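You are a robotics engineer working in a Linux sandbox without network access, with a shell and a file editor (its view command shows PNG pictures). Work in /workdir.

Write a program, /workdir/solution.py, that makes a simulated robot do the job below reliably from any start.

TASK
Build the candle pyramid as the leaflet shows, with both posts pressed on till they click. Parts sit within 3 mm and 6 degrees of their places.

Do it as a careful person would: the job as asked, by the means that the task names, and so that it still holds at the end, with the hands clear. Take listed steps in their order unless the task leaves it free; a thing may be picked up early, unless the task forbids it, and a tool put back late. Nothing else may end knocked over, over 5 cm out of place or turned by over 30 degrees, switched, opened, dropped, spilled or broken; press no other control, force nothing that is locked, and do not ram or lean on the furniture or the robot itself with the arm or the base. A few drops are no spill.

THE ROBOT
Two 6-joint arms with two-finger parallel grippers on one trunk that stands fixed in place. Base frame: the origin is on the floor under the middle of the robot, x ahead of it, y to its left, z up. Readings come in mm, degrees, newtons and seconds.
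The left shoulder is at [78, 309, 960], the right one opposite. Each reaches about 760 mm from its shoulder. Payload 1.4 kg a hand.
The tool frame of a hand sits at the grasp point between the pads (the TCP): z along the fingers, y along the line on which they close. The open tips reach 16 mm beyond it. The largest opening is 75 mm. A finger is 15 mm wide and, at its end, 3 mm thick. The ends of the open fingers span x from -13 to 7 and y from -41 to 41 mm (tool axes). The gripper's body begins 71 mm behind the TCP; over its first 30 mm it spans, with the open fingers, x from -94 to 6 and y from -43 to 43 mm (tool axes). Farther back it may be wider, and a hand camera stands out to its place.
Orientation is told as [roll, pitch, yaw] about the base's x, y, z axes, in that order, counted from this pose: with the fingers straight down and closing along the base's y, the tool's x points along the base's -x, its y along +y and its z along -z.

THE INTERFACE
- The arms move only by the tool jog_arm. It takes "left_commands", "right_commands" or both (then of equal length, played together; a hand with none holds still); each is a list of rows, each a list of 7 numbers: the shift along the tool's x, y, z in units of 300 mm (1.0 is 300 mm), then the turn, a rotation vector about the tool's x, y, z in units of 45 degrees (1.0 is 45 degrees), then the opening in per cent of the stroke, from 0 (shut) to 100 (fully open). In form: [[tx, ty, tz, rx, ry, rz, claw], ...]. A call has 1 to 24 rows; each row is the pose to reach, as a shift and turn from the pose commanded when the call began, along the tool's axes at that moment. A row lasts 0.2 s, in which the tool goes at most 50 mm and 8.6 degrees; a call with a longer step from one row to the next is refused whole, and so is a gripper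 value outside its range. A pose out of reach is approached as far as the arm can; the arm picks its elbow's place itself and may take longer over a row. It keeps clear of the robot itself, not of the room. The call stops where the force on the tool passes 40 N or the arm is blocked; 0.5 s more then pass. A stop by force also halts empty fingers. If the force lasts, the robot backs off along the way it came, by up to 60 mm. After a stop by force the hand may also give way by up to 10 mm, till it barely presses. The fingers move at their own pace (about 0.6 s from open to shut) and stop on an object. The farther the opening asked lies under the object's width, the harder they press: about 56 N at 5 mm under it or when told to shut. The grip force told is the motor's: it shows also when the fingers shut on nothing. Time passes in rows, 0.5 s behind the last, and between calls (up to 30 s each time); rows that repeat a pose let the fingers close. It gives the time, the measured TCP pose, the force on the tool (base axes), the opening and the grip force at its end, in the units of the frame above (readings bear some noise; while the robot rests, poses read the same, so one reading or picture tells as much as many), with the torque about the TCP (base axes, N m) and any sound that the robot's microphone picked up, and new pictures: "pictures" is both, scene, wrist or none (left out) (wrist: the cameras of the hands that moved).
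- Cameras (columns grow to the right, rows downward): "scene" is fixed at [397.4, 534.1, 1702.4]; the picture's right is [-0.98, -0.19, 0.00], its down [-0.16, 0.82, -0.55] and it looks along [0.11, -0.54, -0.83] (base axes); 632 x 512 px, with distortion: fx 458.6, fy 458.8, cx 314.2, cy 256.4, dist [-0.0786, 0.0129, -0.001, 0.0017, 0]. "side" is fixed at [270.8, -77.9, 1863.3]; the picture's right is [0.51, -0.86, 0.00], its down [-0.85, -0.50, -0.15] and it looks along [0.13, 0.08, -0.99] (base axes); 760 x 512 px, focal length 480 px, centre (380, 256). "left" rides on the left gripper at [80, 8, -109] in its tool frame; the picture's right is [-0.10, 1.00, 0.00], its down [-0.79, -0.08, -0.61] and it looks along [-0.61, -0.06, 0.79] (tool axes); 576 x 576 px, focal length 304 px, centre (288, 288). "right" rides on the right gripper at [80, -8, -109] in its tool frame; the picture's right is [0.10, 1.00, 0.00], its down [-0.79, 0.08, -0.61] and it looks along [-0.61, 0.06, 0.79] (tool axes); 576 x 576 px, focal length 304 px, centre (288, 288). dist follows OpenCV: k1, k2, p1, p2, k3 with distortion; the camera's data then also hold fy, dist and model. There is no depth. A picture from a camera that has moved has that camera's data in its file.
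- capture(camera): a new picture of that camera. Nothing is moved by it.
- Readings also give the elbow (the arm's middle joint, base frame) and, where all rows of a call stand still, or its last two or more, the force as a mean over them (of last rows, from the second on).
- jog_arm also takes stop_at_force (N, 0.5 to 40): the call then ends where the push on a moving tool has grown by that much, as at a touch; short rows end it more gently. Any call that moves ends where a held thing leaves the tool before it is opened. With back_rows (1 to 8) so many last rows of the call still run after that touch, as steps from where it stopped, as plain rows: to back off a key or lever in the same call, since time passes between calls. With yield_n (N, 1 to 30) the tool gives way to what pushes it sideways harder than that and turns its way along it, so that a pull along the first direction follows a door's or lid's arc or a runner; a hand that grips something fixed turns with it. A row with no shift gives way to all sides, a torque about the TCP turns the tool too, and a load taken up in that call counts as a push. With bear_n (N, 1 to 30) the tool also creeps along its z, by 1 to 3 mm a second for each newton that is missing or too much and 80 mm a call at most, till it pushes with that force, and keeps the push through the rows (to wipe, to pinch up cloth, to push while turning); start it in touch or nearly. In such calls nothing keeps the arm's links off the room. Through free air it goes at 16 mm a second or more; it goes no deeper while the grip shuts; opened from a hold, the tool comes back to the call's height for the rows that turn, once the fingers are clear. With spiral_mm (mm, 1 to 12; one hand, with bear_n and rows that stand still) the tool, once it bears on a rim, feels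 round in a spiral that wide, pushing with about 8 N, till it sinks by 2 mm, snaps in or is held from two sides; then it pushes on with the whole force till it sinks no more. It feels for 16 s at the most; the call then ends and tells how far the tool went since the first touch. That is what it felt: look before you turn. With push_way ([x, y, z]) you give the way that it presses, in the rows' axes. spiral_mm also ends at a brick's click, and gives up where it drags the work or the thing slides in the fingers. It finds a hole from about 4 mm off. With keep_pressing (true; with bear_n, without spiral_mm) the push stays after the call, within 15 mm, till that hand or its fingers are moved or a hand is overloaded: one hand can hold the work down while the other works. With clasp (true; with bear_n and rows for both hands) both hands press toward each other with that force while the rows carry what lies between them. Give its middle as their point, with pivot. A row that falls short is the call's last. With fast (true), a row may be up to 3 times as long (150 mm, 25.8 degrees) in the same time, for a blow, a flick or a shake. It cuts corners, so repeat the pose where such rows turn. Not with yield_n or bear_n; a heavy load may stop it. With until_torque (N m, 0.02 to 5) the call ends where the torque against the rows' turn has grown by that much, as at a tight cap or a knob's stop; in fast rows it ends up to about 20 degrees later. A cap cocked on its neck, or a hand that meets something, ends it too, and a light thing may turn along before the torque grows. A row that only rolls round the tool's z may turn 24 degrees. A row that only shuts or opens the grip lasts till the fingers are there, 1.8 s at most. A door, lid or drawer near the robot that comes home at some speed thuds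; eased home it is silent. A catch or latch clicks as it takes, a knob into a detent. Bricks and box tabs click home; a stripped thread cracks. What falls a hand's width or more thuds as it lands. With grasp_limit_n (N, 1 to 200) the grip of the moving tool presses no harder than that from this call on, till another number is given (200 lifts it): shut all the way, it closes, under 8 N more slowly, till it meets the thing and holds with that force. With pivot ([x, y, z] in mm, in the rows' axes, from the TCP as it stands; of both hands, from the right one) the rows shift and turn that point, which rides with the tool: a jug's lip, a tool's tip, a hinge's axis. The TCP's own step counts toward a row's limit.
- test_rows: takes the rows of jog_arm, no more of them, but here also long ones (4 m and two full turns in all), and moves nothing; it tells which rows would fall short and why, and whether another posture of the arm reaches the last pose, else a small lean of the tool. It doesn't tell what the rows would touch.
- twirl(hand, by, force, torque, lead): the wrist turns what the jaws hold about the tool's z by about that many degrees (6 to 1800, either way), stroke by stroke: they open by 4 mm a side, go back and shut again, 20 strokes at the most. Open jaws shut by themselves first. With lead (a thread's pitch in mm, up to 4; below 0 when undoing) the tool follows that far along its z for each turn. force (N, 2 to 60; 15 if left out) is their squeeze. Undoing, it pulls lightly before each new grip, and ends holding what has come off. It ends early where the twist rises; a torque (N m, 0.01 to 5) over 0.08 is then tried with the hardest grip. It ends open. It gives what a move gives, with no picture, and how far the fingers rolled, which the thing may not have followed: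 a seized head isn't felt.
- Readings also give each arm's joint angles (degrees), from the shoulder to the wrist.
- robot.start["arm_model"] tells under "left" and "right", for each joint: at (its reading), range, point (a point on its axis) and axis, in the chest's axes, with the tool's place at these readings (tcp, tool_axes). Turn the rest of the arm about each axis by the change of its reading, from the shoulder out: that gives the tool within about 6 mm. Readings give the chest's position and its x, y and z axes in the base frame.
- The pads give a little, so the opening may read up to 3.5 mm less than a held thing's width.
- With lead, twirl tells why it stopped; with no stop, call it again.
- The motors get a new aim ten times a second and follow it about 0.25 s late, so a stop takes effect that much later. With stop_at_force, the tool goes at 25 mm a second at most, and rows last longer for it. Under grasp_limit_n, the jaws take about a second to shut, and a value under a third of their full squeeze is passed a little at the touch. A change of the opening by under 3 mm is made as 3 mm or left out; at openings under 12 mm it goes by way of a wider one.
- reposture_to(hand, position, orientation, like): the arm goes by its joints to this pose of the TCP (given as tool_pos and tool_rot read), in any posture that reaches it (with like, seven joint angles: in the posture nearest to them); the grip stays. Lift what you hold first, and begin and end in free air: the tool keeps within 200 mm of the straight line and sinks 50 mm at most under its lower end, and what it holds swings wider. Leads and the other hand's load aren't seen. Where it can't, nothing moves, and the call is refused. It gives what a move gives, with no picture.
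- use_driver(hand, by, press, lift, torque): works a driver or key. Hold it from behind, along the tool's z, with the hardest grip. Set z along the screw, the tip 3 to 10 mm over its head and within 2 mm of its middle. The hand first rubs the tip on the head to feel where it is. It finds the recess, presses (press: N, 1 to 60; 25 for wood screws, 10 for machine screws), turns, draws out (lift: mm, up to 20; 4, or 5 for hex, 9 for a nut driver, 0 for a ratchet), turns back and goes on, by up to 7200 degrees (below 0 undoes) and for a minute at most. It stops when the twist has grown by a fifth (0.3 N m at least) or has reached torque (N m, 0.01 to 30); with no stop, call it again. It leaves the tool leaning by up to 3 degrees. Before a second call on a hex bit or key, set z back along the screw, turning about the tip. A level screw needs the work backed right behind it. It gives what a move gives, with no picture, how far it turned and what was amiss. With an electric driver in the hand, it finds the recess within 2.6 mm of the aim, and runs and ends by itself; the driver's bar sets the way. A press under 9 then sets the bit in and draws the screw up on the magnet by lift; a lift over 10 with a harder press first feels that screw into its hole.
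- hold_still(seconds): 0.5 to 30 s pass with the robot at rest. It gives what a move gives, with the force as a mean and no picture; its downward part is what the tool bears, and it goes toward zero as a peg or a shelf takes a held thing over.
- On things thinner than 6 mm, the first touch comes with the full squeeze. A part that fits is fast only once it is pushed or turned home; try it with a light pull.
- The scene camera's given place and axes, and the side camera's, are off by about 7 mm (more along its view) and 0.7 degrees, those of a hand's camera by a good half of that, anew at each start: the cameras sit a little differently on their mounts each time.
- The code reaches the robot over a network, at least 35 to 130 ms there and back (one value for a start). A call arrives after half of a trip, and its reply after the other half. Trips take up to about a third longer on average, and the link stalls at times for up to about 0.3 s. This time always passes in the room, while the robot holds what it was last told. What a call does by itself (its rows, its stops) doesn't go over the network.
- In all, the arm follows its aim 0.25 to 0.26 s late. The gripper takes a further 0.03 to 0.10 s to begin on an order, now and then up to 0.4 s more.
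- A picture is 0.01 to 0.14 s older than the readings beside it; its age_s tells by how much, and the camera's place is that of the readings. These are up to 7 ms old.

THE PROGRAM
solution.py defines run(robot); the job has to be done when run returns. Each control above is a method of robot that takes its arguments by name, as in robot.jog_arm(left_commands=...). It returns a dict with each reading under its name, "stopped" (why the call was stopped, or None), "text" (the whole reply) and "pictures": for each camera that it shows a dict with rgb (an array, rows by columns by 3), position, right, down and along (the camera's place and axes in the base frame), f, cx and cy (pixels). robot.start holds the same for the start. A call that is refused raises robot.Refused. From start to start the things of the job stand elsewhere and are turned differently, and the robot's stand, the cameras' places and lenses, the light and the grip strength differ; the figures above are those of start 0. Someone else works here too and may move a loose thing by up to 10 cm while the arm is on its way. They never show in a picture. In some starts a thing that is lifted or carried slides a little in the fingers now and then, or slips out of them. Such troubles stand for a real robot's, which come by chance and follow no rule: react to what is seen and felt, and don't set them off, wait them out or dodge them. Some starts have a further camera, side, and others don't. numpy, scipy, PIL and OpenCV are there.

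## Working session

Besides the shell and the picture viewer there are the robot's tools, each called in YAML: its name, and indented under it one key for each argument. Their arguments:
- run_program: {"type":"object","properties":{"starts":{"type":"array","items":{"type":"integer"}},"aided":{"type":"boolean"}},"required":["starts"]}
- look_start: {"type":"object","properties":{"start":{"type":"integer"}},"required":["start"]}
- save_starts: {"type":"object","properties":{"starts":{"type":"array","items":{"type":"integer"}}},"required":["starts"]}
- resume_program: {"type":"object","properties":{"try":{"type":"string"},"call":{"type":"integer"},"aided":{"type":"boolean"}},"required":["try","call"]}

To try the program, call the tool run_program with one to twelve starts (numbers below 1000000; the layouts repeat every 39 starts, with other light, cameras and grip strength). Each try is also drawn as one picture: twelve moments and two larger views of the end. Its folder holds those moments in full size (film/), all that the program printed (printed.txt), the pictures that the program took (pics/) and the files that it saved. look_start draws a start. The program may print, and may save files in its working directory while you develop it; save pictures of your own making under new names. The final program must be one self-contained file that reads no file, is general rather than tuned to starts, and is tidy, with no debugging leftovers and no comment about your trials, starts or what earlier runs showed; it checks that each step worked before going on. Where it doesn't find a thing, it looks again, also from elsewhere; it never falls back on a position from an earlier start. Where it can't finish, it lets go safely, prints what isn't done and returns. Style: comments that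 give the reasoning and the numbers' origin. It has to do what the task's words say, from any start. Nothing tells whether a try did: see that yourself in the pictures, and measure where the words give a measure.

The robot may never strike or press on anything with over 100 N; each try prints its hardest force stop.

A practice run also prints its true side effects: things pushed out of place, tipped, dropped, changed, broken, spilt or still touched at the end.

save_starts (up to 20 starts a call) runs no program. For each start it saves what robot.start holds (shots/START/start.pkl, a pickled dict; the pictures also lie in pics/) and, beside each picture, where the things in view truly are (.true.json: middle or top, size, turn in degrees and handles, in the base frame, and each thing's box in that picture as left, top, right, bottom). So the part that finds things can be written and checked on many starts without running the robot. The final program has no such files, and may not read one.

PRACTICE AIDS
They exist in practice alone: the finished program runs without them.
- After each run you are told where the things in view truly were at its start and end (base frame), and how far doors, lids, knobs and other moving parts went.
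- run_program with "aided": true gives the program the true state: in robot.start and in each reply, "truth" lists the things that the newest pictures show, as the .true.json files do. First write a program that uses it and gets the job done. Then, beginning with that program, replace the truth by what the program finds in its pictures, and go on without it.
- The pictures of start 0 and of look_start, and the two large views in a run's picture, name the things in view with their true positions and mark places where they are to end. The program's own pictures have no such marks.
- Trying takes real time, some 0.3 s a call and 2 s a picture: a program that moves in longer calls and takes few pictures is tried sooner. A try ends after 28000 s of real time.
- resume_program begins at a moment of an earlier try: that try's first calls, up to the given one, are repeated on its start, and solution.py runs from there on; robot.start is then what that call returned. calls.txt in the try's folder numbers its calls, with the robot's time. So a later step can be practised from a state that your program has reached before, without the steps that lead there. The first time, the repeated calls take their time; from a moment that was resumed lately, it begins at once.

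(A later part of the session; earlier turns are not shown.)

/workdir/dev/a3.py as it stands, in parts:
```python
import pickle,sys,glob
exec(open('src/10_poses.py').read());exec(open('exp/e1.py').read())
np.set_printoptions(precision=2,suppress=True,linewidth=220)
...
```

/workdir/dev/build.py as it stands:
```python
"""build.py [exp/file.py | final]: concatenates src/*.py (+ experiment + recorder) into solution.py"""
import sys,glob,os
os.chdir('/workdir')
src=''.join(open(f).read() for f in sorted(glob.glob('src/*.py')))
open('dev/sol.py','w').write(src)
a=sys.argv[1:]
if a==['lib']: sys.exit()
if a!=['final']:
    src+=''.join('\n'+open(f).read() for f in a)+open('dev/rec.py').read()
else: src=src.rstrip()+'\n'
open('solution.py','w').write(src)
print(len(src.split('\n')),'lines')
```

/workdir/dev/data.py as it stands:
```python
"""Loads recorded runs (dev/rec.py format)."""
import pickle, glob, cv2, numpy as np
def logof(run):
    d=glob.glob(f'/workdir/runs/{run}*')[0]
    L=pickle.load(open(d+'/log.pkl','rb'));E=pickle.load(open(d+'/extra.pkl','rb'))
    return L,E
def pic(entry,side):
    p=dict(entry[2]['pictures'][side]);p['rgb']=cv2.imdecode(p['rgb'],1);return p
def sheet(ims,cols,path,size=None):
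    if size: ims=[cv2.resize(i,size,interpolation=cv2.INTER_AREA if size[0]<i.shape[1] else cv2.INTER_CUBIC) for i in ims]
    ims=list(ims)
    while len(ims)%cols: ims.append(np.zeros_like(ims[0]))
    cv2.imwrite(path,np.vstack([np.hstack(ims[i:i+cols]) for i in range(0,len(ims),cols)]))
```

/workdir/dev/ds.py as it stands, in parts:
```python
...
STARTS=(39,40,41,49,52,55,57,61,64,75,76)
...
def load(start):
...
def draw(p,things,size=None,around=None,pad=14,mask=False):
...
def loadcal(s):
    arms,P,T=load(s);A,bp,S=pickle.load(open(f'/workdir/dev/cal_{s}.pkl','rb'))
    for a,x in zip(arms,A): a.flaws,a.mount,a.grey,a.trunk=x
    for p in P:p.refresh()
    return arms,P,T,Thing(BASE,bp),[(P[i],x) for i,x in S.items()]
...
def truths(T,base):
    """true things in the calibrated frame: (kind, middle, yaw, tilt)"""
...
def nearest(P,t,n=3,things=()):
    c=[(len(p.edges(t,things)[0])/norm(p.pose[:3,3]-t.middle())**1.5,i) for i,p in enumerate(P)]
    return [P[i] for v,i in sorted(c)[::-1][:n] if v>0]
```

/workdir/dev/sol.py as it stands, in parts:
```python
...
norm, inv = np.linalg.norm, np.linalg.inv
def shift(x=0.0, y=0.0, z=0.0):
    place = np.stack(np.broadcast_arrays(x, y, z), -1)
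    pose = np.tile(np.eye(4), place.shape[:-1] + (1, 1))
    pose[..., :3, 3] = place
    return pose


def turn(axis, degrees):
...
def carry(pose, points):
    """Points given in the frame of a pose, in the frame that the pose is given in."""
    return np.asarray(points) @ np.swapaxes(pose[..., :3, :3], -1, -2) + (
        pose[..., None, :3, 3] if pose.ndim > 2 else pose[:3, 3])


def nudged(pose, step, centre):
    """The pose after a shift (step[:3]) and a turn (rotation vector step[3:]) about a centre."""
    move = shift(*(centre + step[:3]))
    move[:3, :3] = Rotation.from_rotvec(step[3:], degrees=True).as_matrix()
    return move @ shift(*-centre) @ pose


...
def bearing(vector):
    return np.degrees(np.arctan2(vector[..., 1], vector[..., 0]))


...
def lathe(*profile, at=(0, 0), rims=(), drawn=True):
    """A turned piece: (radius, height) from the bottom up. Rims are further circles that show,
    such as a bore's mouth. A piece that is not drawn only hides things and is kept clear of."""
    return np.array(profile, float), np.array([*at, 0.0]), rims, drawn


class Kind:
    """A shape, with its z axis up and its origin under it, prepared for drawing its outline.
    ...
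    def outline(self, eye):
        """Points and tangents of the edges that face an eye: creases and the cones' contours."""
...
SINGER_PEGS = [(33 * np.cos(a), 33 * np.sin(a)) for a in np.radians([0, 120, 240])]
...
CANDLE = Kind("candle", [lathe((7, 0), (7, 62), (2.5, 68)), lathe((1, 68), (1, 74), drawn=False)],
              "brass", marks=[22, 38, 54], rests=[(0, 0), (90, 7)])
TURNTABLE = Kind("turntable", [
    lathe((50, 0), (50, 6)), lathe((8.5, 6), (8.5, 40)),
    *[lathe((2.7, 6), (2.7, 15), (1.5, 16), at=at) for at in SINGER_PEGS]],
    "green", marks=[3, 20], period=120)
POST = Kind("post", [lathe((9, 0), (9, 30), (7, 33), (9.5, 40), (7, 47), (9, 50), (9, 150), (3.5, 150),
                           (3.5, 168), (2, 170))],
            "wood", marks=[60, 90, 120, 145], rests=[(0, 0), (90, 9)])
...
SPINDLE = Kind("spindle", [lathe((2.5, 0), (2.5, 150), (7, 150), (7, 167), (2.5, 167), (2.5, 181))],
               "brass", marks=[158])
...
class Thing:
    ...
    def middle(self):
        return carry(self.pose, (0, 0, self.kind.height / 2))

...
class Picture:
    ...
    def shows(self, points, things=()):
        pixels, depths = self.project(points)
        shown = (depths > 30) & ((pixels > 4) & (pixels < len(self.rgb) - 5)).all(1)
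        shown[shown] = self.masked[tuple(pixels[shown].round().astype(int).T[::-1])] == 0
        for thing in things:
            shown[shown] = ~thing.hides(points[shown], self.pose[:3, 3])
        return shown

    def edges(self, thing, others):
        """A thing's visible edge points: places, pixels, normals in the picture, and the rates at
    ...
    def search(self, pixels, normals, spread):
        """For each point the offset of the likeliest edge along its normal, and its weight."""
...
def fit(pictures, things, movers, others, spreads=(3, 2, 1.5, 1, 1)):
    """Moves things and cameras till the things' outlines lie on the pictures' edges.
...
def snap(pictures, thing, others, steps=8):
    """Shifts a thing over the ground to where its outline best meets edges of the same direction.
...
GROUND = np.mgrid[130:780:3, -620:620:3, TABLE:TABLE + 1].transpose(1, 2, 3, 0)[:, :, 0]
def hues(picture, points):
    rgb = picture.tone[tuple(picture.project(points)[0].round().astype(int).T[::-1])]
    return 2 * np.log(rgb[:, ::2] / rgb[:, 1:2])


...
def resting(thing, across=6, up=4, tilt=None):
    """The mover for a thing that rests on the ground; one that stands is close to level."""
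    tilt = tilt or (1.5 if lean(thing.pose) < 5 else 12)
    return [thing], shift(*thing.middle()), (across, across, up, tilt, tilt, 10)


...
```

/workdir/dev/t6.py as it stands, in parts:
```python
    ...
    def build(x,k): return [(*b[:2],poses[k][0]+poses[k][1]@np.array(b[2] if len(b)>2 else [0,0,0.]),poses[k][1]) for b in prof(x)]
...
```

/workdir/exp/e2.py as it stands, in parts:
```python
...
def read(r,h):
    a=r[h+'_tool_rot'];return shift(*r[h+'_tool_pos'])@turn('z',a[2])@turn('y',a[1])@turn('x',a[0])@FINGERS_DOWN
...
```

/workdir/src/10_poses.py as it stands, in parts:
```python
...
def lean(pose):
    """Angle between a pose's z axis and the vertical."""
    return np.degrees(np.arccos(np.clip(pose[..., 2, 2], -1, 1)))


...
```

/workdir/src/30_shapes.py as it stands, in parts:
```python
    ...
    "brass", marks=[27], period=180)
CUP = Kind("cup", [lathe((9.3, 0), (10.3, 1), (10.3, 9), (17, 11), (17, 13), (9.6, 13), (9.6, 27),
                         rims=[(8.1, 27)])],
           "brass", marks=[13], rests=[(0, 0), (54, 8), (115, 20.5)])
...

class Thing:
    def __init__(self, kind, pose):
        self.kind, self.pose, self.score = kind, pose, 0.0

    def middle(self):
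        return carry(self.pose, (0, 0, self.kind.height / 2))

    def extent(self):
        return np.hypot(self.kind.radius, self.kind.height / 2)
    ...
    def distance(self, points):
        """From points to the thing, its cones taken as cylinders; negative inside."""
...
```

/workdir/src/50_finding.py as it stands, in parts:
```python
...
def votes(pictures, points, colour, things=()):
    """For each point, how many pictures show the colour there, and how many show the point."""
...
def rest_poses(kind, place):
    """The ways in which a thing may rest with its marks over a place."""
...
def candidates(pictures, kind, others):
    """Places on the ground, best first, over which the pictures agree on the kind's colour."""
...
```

View /workdir/v/a.png

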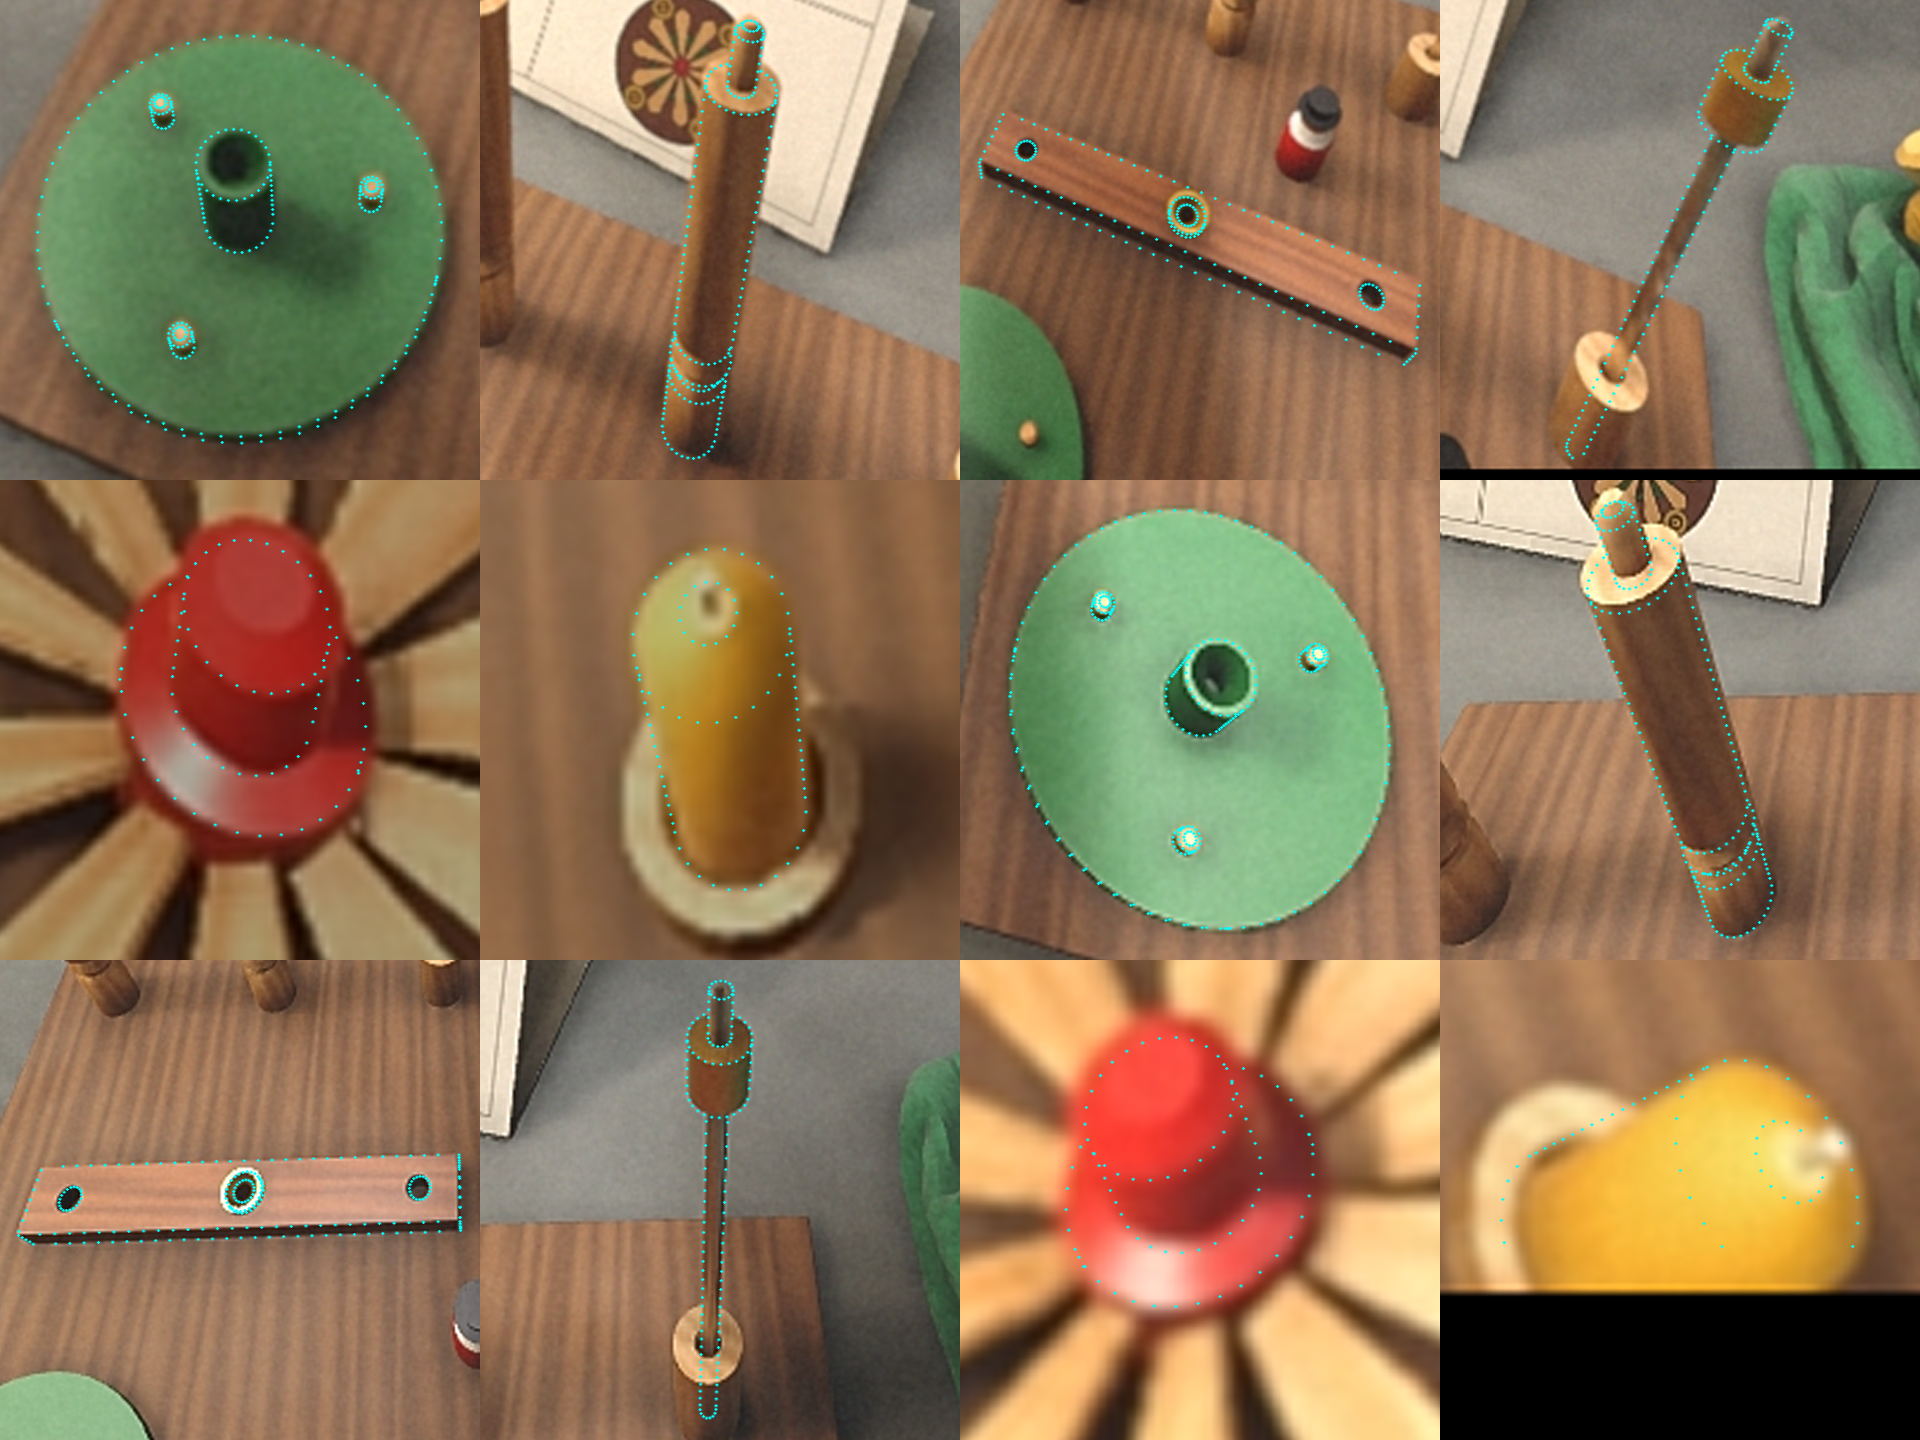

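```bash
cd /workdir/dev; python - <<'E'
import pickle,cv2,numpy as np
from data import sheet
L13=pickle.load(open('../runs/006_start13/log.pkl','rb'));L6=pickle.load(open('../runs/007_start6/log.pkl','rb'))
ims=[]
for L,I in((L13,(33,34,25,38)),(L6,(78,80,81,82))):
    for i in I:
        r=L[i];im=r['pictures'][r['hand']]['rgb'][::-1,::-1,::-1];ims.append(np.ascontiguousarray(im[256:,128:448]))
sheet(ims,4,'../v/a.png',(480,480))
E
```

```text
(no output)
```

View /workdir/v/a.png

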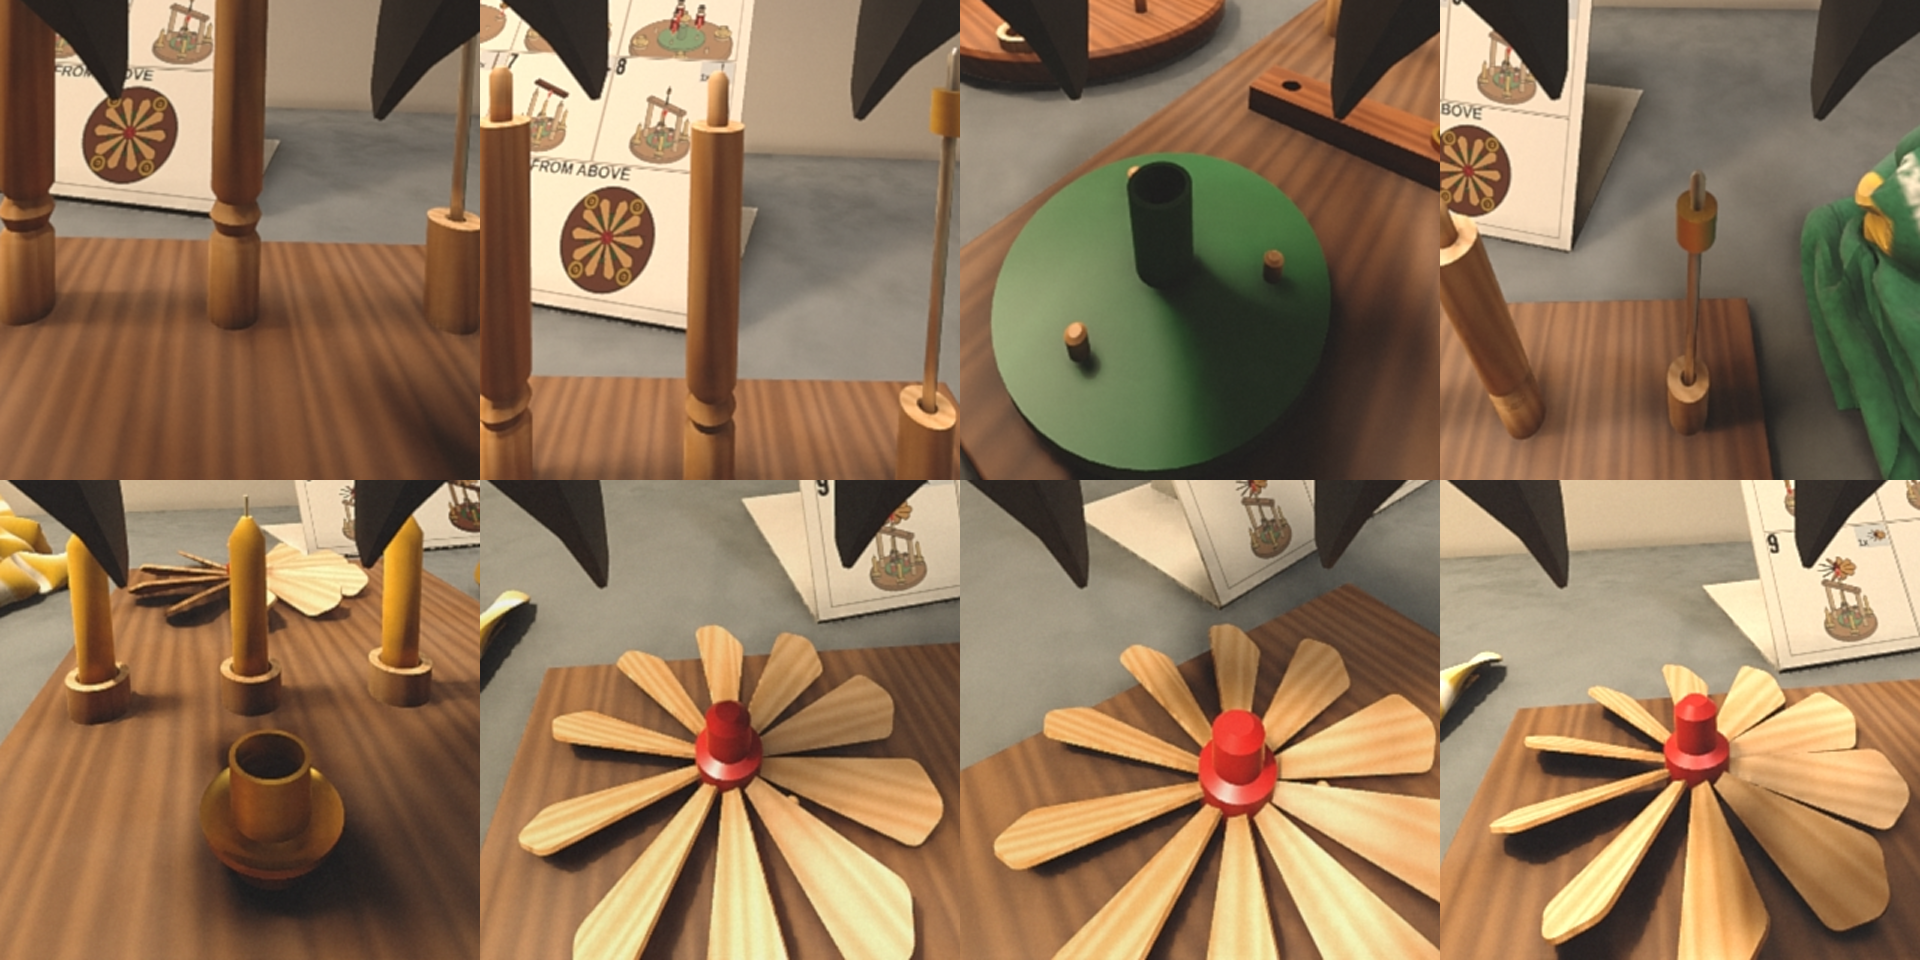

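```bash
cd /workdir/dev; cat > dims.py <<'E'
"""Fits a kind's sizes to observations [(picture, thing, others)], each with a free little shift."""
from ds import *
def fitdims(obs,build,x,free,spreads=(2,1.5,1,1,1),sig=(1,1,.5,.3,.3,1),hold=.5):
    x=dict(x);x0=dict(x);tot=np.zeros((len(obs),6));n=len(free)
    for sp in spreads:
        K=build(**x);Ks=[build(**dict(x,**{f:x[f]+1e-4})) for f in free];B=[]
        for p,t,others in obs:
            t.kind=K;eye=carry(inv(t.pose),p.pose[:3,3]);pts=K.outline(eye)[0];W=carry(t.pose,pts)
            P_,uv,N,rates=p.edges(t,others)
            if len(uv)<5: B.append(None);continue
            idx=[np.argmin(abs(W-a).sum(1)) for a in P_];off,w=p.search(uv,N,sp);J=np.zeros((len(uv),n))
            for i,k in enumerate(Ks):
                q=k.outline(eye)[0]
                if len(q)==len(pts): J[:,i]=(((q-pts)[idx]@t.pose[:3,:3].T)*rates).sum(1)/1e-4
            J[abs(J)>50]=0
            B.append((J,np.c_[rates,np.radians(np.cross(P_-t.middle(),rates))],off,w))
        d=np.zeros(n);e=np.zeros((len(obs),6));pr=np.array(sig,float)**-2
        for it in range(5):
            H=np.eye(n)*hold;g=-hold*np.array([x[f]-x0[f] for f in free]);back=[]
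            for k,b in enumerate(B):
                if b is None: back.append(None);continue
                J,A,off,w=b;ww=w/(1+((off-J@d-A@e[k])/(.4*sp))**2)
                Ci=inv(A.T@(A*ww[:,None])+np.diag(pr));M=A.T@(J*ww[:,None]);r=A.T@(ww*off)-pr*tot[k]
                H+=J.T@(J*ww[:,None])-M.T@Ci@M;g+=J.T@(ww*off)-M.T@Ci@r;back.append((Ci,M,r))
            d=np.linalg.solve(H,g)
            for k,b in enumerate(back):
                if b: e[k]=b[0]@(b[2]-b[1]@d)
        for f,v in zip(free,d): x[f]+=v
        for k,(p,t,_) in enumerate(obs): t.pose=nudged(t.pose,e[k],t.middle())
        tot+=e
    hit=np.mean(np.concatenate([b[3]*(abs(b[2])<.8) for b in B if b]))
    for p,t,_ in obs: t.kind=build(**x)
    print(K.name,len(obs),f'hit {hit:.2f}',' '.join(f'{f}={x[f]:.2f}({s:.2f})' for f,s in zip(free,np.sqrt(np.diag(inv(H))))))
    return x
def holder(r,h): return Kind('holder',[lathe((r,0),(r,h),drawn=False)])
M=dict(
turntable=(lambda R,z0,h,rh,H,rb,rp,hp,pr:Kind('turntable',[lathe((R,z0),(R,h)),lathe((rh,h),(rh,H),rims=[(rb,H)]),*[lathe((rp,h),(rp,hp-1),(rp-1,hp),at=np.array(a)/33*pr) for a in SINGER_PEGS]],period=120),dict(R=50,z0=0,h=6,rh=8.5,H=40,rb=6.5,rp=2.7,hp=16,pr=33)),
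post=(lambda r,a,b,c,d,e,g,S,rt,T,z0:Kind('post',[lathe((r,z0),(r,a),(g,b),(r,c),(g,d),(r,e),(r,S),(rt,S),(rt,T-3),(rt/2,T))]),dict(r=9,a=31,b=35,c=40,d=45,e=49,g=6.8,S=152,rt=3.5,T=170,z0=0)),
bar=(lambda w,L,h,rb,H,ri,rh,y:Kind('bar',[lathe((rb,h),(rb,H),rims=[(ri,H)]),*[lathe((11,0),(11,h),at=(0,k*y),drawn=False,rims=[(rh,h)]*(abs(k)==1)) for k in(-1,-.75,-.5,-.25,0,.25,.5,.75,1)]],block=(w,L,h),period=180),dict(w=24.1,L=172,h=15.2,rb=8,H=18,ri=5.5,rh=4.2,y=70)),
spindle=(lambda r,a,b,R,rt,T:Kind('spindle',[lathe((r,0),(r,a),(R,a),(R,b),(rt,b),(rt,T-2),(rt/2,T))]),dict(r=2.6,a=150,b=167,R=7,rt=2.6,T=181)),
fan=(lambda R,a,b,r,c,T,rt,z0:Kind('fan',[lathe((R,z0),(R,a),(r,b),(r,c),(rt,T)),lathe((83,3),(83,12),drawn=False)]),dict(R=13,a=19,b=23,r=7.6,c=36,T=39,rt=4,z0=12)),
candle=(lambda r,a,b,rt:Kind('candle',[lathe((r,0),(r,a),(rt,b))]),dict(r=7,a=60,b=68,rt=2)),
cup=(lambda rf,a,b,R,c,d,rs,T,ri:Kind('cup',[lathe((rf,0),(rf,a),(R,b),(R,c),(rs,d),(rs,T),rims=[(ri,T)])]),dict(rf=10.3,a=9,b=11,R=17,c=13,d=13.01,rs=9.6,T=27,ri=8.1)),
singer=(lambda r,r2,a,rn,b,rh,c,d,rb,e,rt,T:Kind('singer',[lathe((r,0),(r2,a),(rn,b),(rh,c),(rh-.5,d),(rb,d),(rb,e),(rt,e),(rt,T),rims=[(r2,a)])]),dict(r=9.6,r2=8.8,a=28.8,rn=5.1,b=33.6,rh=7,c=37.5,d=43.6,rb=8.5,e=45.6,rt=6,T=52)))
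E
cat > b7.py <<'E'
from dims import *
import sys
obs={k:[] for k in sys.argv[1:]}
for s in (39,41,52,55,61,75,76):
    arms,P,T,base,S=loadcal(s)
    for p,x in S:
        if norm(p.pose[:3,3]-(base.pose@inv(x))[:3,3])<6: p.pose=base.pose@inv(x)
    P=[p for p in P]
    for k,m,yaw,tilt in truths(T,base):
        if k.name not in obs or tilt>3: continue
        z=749 if m[2]-k.height/2>745 else 740
        t=Thing(M[k.name][0](**M[k.name][1]),shift(m[0],m[1]+7*(k is POST),z)@turn('z',yaw+90+150*0+(60 if k is TURNTABLE else 0)));O=[base]
        if k in(CANDLE,SPINDLE): O.append(Thing(holder(12,14) if k is CANDLE else holder(10,40),t.pose))
        Q=nearest(P,t,6,O);snap(Q,t,O,3);fit(Q,[t],[resting(t,3,.3,.2 if k is not SPINDLE else 1)],O)
        for p in Q[:4]: obs[k.name].append((p,Thing(t.kind,t.pose),O))
    for p in P: p.grain=None
ims=[]
for k,o in obs.items():
    b,x=M[k];fitdims(o,b,x,[f for f in x if not(k=='cup' and f=='d')])
    o.sort(key=lambda a:-len(a[0].edges(a[1],a[2])[0])*abs(np.cross((a[0].pose[:3,3]-a[1].middle()),[0,0,1])).sum()/norm(a[0].pose[:3,3]-a[1].middle())**3)
    ims+=[draw(p,[t]+O,400,t,6) for p,t,O in o[:2]]
sheet(ims,4,f'../v/{sys.argv[1]}.png')
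E
python b7.py turntable post bar spindle > /tmp/o1 2>&1 & python b7.py fan candle cup singer > /tmp/o2 2>&1; wait; cat /tmp/o1 /tmp/o2; python -c "
import cv2,numpy as np
cv2.imwrite('../v/a.png',np.vstack([cv2.imread('../v/turntable.png'),cv2.imread('../v/fan.png')]))"
```

```text
turntable 28 hit 0.76 R=50.10(0.05) z0=0.17(0.29) h=6.77(0.26) rh=8.79(0.03) H=39.39(0.25) rb=6.75(0.05) rp=2.70(0.02) hp=15.67(0.26) pr=33.05(0.04)
post 56 hit 0.70 r=9.84(0.01) a=36.75(0.19) b=34.98(0.23) c=40.69(0.16) d=47.13(0.22) e=50.70(0.17) g=7.52(0.14) S=150.93(0.11) rt=3.84(0.02) T=170.95(0.11) z0=0.71(0.19)
bar 28 hit 0.84 w=24.15(0.07) L=172.46(0.14) h=13.40(0.10) rb=5.81(0.04) H=18.08(0.13) ri=5.81(0.05) rh=4.15(0.04) y=70.29(0.07)
spindle 28 hit 0.65 r=2.30(0.03) a=150.11(0.17) b=165.76(0.15) R=6.72(0.04) rt=2.04(0.06) T=180.34(0.18)
fan 28 hit 0.74 R=13.79(0.04) a=18.64(0.24) b=21.57(0.26) r=8.70(0.04) c=36.73(0.23) T=41.15(0.23) rt=4.97(0.06) z0=12.66(0.27)
candle 112 hit 0.53 r=7.02(0.02) a=62.47(0.17) b=72.64(0.15) rt=2.08(0.04)
cup 88 hit 0.65 rf=9.26(0.11) a=7.40(0.40) b=12.95(0.14) R=16.88(0.03) c=13.22(0.12) rs=8.02(0.02) T=27.80(0.10) ri=7.95(0.03)
singer 72 hit 0.73 r=9.43(0.04) r2=8.76(0.03) a=28.38(0.11) rn=4.70(0.33) b=33.93(0.28) rh=5.56(0.09) c=34.83(0.18) d=43.80(0.14) rb=8.40(0.03) e=44.07(0.11) rt=5.84(0.03) T=51.59(0.11)
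```

View /workdir/v/a.png

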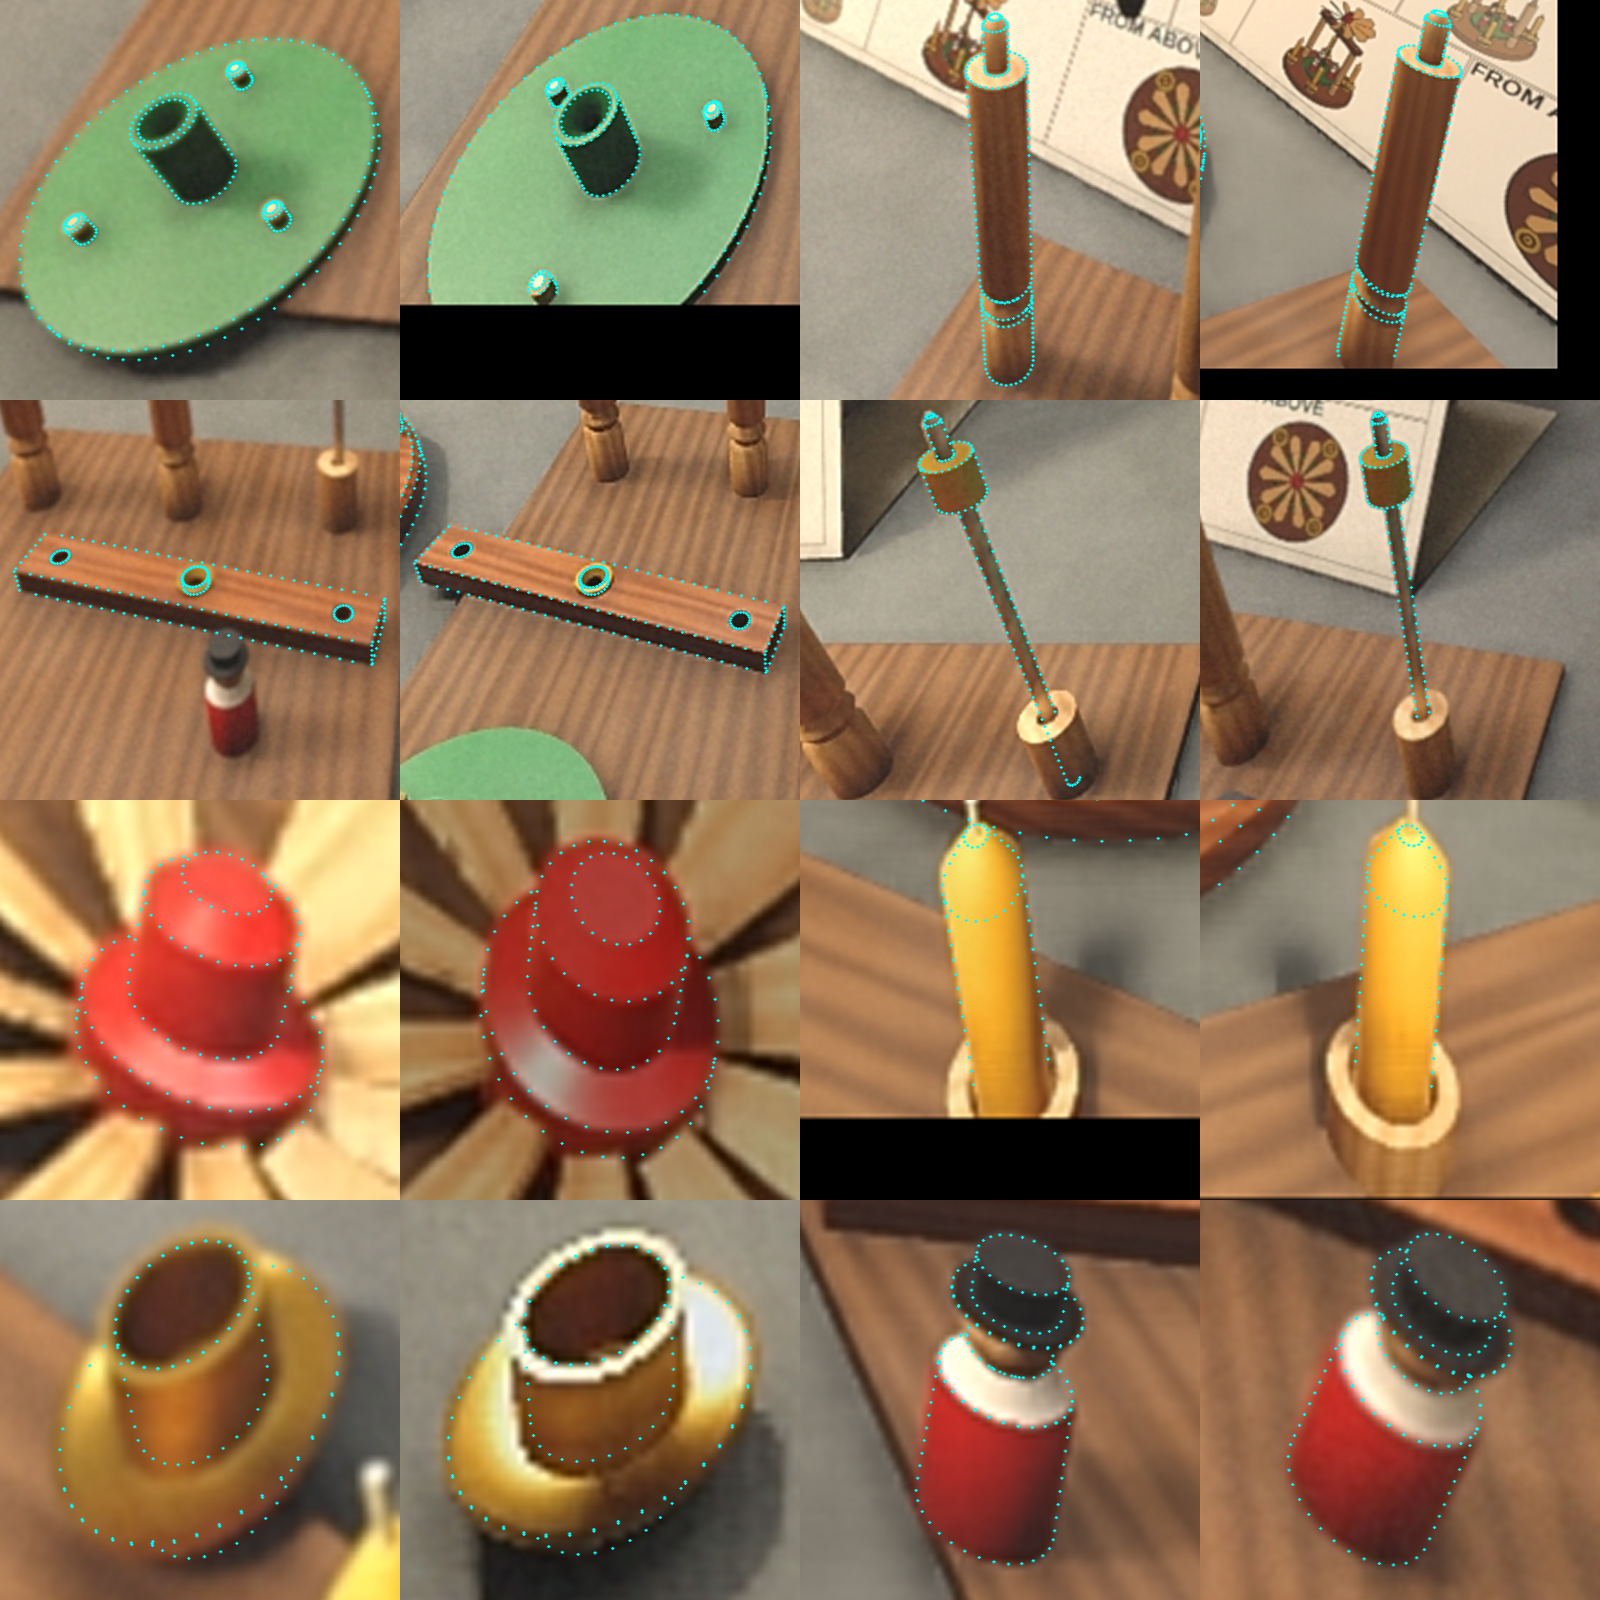

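```bash
cd /workdir && python - <<'E'
s=open('src/30_shapes.py').read()
a=s.index('CUP = Kind');b=s.index('class Thing')
s=s[:a]+'''CUP = Kind("cup", [lathe((10.3, 0), (10.3, 9), (17, 11), (17, 13), (9.6, 13), (9.6, 27.3),
                         rims=[(8, 27.3)])],
           "brass", marks=[13], rests=[(0, 0), (54, 8.3), (115, 20.2)])
SINGER = Kind("singer", [lathe((9.5, 0), (8.8, 28.5), (5, 33.5), (6.8, 37.5), (6.4, 43.5), (8.4, 43.5),
                               (8.4, 44.6), (5.9, 44.6), (5.9, 51.8), rims=[(8.8, 28.5)])],
              "red", marks=[8, 21], rests=[(0, 0), (90, 9.5), (60, 8.2)])
CANDLE = Kind("candle", [lathe((7, 0), (7, 62.5), (2, 72.7)), lathe((1, 72), (1, 78), drawn=False)],
              "brass", marks=[24, 40, 56], rests=[(0, 0), (90, 7)])
TURNTABLE = Kind("turntable", [
    lathe((50, 1.5), (50, 6.6)), lathe((8.8, 6.6), (8.8, 39.6), rims=[(6.8, 39.6)]),
    *[lathe((2.7, 6.6), (2.7, 14.7), (1.7, 15.7), at=at) for at in SINGER_PEGS]],
    "green", marks=[6, 20], period=120)
POST = Kind("post", [lathe((9.9, 0), (9.9, 32), (7.5, 35.5), (9.9, 40.5), (7.5, 46.5), (9.9, 50.2),
                           (9.9, 150.3), (3.85, 150.3), (3.85, 167), (1.9, 170))],
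            "wood", marks=[60, 90, 120, 145], rests=[(0, 0), (90, 9.9)])
BAR = Kind("bar", [
    lathe((7.3, 13.5), (7.3, 18), rims=[(5.8, 18)]),
    *[lathe((11.5, 0), (11.5, 13.5), at=(0, y), drawn=False, rims=[(4.15, 13.5)] * (abs(y) == 70))
      for y in (-76, -70, -52, -35, -17, 0, 17, 35, 52, 70, 76)]],
    "brass", marks=[17], block=(24, 172, 13.5), period=180)
SPINDLE = Kind("spindle", [lathe((2.35, 0), (2.35, 150), (6.8, 150), (6.8, 165.8), (2.2, 165.8),
                                 (2.2, 178.5), (1.1, 180.5))],
               "brass", marks=[158], rests=[(0, 0), (88, 2.4)])
FAN = Kind("fan", [lathe((13.7, 11.5), (13.7, 17.3), (8.6, 20.2), (8.6, 35.3), (4.9, 39.6)),
                   lathe((83, 0), (83, 11), drawn=False)], "red", marks=[20, 32])
# Candles and the spindle come standing in wooden holders, which stay on the trays.
HOLDERS = {CANDLE: Kind("holder", [lathe((12, 0), (12, 14), drawn=False)]),
           SPINDLE: Kind("holder", [lathe((10.5, 0), (10.5, 40), drawn=False)])}


'''+s[b:]
open('src/30_shapes.py','w').write(s)
s=open('src/50_finding.py').read()
s+='''

def coloured(pictures, thing, others):
    """The share of a thing, taken a little inside its outline, that shows its kind's colour."""
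    ayes = views = 0
    for picture in pictures:
        points = picture.edges(thing, others)[0]
        axis = carry(thing.pose, carry(inv(thing.pose), points) * (0, 0, 1))
        near = abs(carry(inv(thing.pose), points)[:, 2:] - np.mean(thing.kind.marks)) < 15 + np.ptp(thing.kind.marks) / 2
        near &= norm(points - axis, axis=1, keepdims=True) < 55
        yes, seen = votes([picture], (0.75 * points + 0.25 * axis)[near[:, 0]], thing.kind.colour)
        ayes, views = ayes + yes.sum(), views + seen.sum()
    return ayes / (views + 1)


def refine(pictures, thing, others):
    """Fits a resting thing to pictures whose cameras may each be a little off."""
    pictures = [copy(picture) for picture in pictures]
    cameras = [([each], each.pose, (1, 1, 0.5, 0.1, 0.1, 0.1)) for each in pictures] * (len(pictures) > 1)
    return fit(pictures, [thing], [resting(thing), *cameras], others)


def recognise(pictures, kind, place, others):
    """The best reading of what the nearest pictures show at a place as a thing of this kind."""
    mark = place[None] + (0, 0, np.mean(kind.marks))
    pictures = sorted((each for each in pictures if each.shows(mark, others)[0]),
                      key=lambda each: norm(each.pose[:3, 3] - mark))[:4]
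    tries = [Thing(kind, pose) for pose in rest_poses(kind, place)] if pictures else []
    tries.sort(key=lambda thing: -snap(pictures, thing, others, 6))
    for thing in tries[:4]:
        count = refine(pictures, thing, others)
        thing.score *= min(count / 150, 1)
        thing.colour = coloured(pictures, thing, others)
    return max(tries[:4], key=lambda thing: thing.score, default=Thing(kind, None))
'''
open('src/50_finding.py','w').write(s)
s=open('src/10_poses.py').read()
open('src/10_poses.py','w').write('from copy import copy\n\n'+s)
E
python dev/build.py lib; cd dev; cat > b8.py <<'E'
from ds import *
import sys,time
for s in map(int,sys.argv[1:]):
    arms,P,T,base,S=loadcal(s);TT=truths(T,base);O=[base];t0=time.time();print('==',s)
    for kind,n in((TURNTABLE,1),(FAN,1),(POST,2),(SPINDLE,1),(CANDLE,4),(BAR,1),(SINGER,3),(CUP,4)):
        t1=time.time();C=candidates(P,kind,O);got=[];bad=[]
        C=[c for c in C if all(o.distance(c[None]+(0,0,np.mean(kind.marks)))[0]>0 for o in O)]
        for i,c in enumerate(C[:n+5]):
            t=recognise(P,kind,c,O)
            if not t.score: continue
            m=[x for x in TT if x[0] is kind and norm(x[1]-t.middle())<12 and abs(x[3]-lean(t.pose))<15]
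            if m: got.append(f'{i}:{t.score:.2f}/{t.colour:.2f} e{norm(m[0][1]-t.middle()):.1f}'+(f' t{lean(t.pose):.0f}/{m[0][3]:.0f}' if m[0][3]>3 else ''));O.append(t)
            else: bad.append((t.score,t.colour))
        print(f'{kind.name[:5]:5} {time.time()-t1:.0f}s','MISS'*(len(got)!=n),', '.join(got),'| bad',' '.join(f'{a:.2f}/{b:.2f}' for a,b in sorted(bad)[::-1][:2]))
E
python b8.py 39 49 > /tmp/o1 2>&1 & python b8.py 61 64 > /tmp/o2 2>&1; wait; cat /tmp/o1 /tmp/o2
```

```text
== 39
turnt 4s MISS  | bad 0.29/0.78 0.29/0.82
fan   1s  0:0.77/0.81 e2.3 | bad 0.42/0.29 0.35/0.24
post  3s MISS  | bad 0.37/0.12 0.35/0.19
spind 1s  0:0.61/0.23 e5.4 | bad 0.32/0.15 0.28/0.49
candl 2s MISS 2:0.43/0.81 e3.7, 8:0.45/0.70 e2.6 | bad 0.48/0.45 0.46/0.70
bar   2s MISS  | bad 0.30/0.22 0.30/0.31
singe 3s  0:0.80/0.24 e2.6, 1:0.63/0.48 e1.6 t89/90, 2:0.78/0.18 e1.8 | bad 0.49/0.01 0.41/0.04
cup   3s MISS 8:0.67/0.51 e0.3 | bad 0.40/0.72 0.38/0.66
== 49
turnt 3s MISS  | bad 0.24/0.38 0.24/0.61
fan   1s  0:0.69/0.76 e3.6 | bad 0.42/0.30 0.41/0.19
post  2s MISS  | bad 0.31/0.04 0.28/0.24
spind 1s MISS  | bad 0.37/0.38 0.32/0.10
candl 2s MISS 5:0.42/0.78 e4.0 | bad 0.40/0.64 0.40/0.06
bar   2s MISS  | bad 0.25/0.22 0.22/0.36
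singe 2s  0:0.81/0.20 e1.9, 1:0.78/0.21 e2.8, 2:0.80/0.16 e1.4 | bad 0.42/0.10 0.38/0.13
cup   3s MISS 7:0.48/0.20 e3.4 t54/54 | bad 0.34/0.66 0.30/0.39
== 61
turnt 4s MISS  | bad 0.28/0.52 0.24/0.60
fan   1s  0:0.75/0.78 e1.8 | bad 0.40/0.15 0.35/0.22
post  3s MISS  | bad 0.34/0.23 0.29/0.07
spind 1s  0:0.50/0.11 e2.2 | bad 0.33/0.38 0.30/0.09
candl 2s MISS 4:0.43/0.65 e1.6 | bad 0.44/0.57 0.43/0.53
bar   2s MISS  | bad 0.28/0.08 0.28/0.29
singe 3s  0:0.73/0.41 e0.4 t56/56, 1:0.73/0.19 e2.6, 2:0.73/0.14 e1.1 | bad 0.41/0.00 0.35/0.01
cup   3s MISS 5:0.62/0.39 e0.1 t47/47 | bad 0.44/0.55 0.41/0.39
== 64
turnt 3s  5:0.45/0.54 e9.0 | bad 0.20/0.43 0.17/0.56
fan   1s  0:0.74/0.78 e2.3 | bad 0.32/0.09 0.26/0.08
post  3s  2:0.70/0.64 e1.9, 5:0.53/0.55 e10.1 | bad 0.27/0.10 0.24/0.11
spind 1s  3:0.65/0.29 e6.1 | bad 0.32/0.02 0.28/0.02
candl 2s MISS 4:0.45/0.75 e1.5, 6:0.46/0.78 e1.8 | bad 0.41/0.37 0.40/0.34
bar   2s MISS  | bad 0.28/0.25 0.25/0.33
singe 2s  0:0.75/0.09 e7.8, 1:0.73/0.09 e5.3, 2:0.59/0.06 e3.4 | bad 
cup   3s MISS 6:0.44/0.21 e5.1 t37/46, 7:0.52/0.34 e6.2 | bad 0.38/0.31 0.35/0.23
```

```bash
cd /workdir/dev; cat > b9.py <<'E'
from ds import *
H={}
for s in STARTS:
    arms,P,T,base,S=loadcal(s);TT=truths(T,base);O=[base]
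    for k,m,yaw,tilt in TT:
        if tilt>3: continue
        t=Thing(k,shift(m[0],m[1],749 if m[2]-k.height/2>745 else 740)@turn('z',yaw+90));Q=nearest(P,t,4);snap(Q,t,O,4);refine(Q,t,O)
        pts={CUP:[(13,0,13),(-13,0,13),(0,13,13),(0,-13,13)],TURNTABLE:[(25,25,6),(-25,25,6),(0,-20,6)],BAR:[(6.5,0,18),(-6.5,0,18),(0,6.5,18)]}.get(k,[(0,0,z) for z in k.marks])
        def add(n,pts):
            for p in P:
                w=pts[p.shows(pts)]
                if len(w) and norm(w[0]-p.pose[:3,3])<450: H.setdefault(n,[]).append(hues(p,w)-p.arm.grey)
        add(k.name,carry(t.pose,pts))
        if k is BAR: add('barwood',carry(t.pose,[(0,40,13),(0,-40,13)]));add('tray',carry(t.pose,[(30,20,0),(-30,-20,0)]))
    add('hub',carry(base.pose,[(9,0,27),(-9,0,27),(0,9,27)]));add('basewood',carry(base.pose,[(40,0,22),(-40,0,22)]));add('table',carry(base.pose@turn('z',-bearing(base.pose[:,0])),[(-130,0,0),(-130,40,0),(-130,-40,0)]))
for n,h in H.items():
    h=np.concatenate(h);print(f'{n:9}',len(h),'R',np.percentile(h[:,0],[5,20,50,80,95]),'B',np.percentile(h[:,1],[5,20,50,80,95]))
arms,P,T,base,S=loadcal(49);ims=[]
for kind in(CUP,CANDLE,POST,TURNTABLE,SPINDLE,BAR):
    a,v=np.mean([votes(P,GROUND.reshape(-1,3)+(0,0,4.5+m),kind.colour) for m in kind.marks],0)
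    ims.append(np.ascontiguousarray((255*a/(v+.5)).reshape(GROUND.shape[:2])[::-1,::-1].astype(np.uint8)))
sheet(ims,2,'../v/a.png',(828,434))
E
python b9.py
```

```text
cup       539 R [-0.06  0.01  0.22  0.35  0.5 ] B [-0.89 -0.78 -0.58 -0.21  0.04]
candle    686 R [0.09 0.28 0.35 0.44 0.52] B [-1.18 -1.08 -0.86 -0.65 -0.46]
turntable 119 R [-0.66 -0.61 -0.41 -0.29 -0.17] B [-0.43 -0.38 -0.29 -0.21 -0.16]
singer    176 R [0.01 0.05 0.14 0.98 1.27] B [-0.08 -0.05 -0.01  0.05  0.08]
bar       124 R [0.01 0.11 0.23 0.29 0.36] B [-0.91 -0.7  -0.57 -0.43 -0.11]
barwood   96 R [0.28 0.35 0.4  0.43 0.46] B [-0.4  -0.35 -0.3  -0.23 -0.15]
tray      77 R [0.05 0.23 0.26 0.29 0.33] B [-0.29 -0.24 -0.2  -0.16 -0.01]
post      467 R [0.14 0.32 0.41 0.46 0.5 ] B [-0.45 -0.38 -0.27 -0.22 -0.17]
fan       90 R [0.86 1.   1.09 1.25 1.33] B [-0.08 -0.06 -0.03  0.04  0.16]
hub       419 R [-0.06  0.08  0.22  0.25  0.29] B [-0.93 -0.88 -0.78 -0.54  0.  ]
basewood  257 R [0.2  0.33 0.38 0.42 0.44] B [-0.37 -0.34 -0.29 -0.21 -0.1 ]
table     309 R [-0.26 -0.03 -0.01  0.    0.02] B [-0.04 -0.01  0.01  0.04  0.22]
spindle   30 R [0.29 0.32 0.37 0.42 0.45] B [-0.7  -0.61 -0.54 -0.49 -0.44]
```

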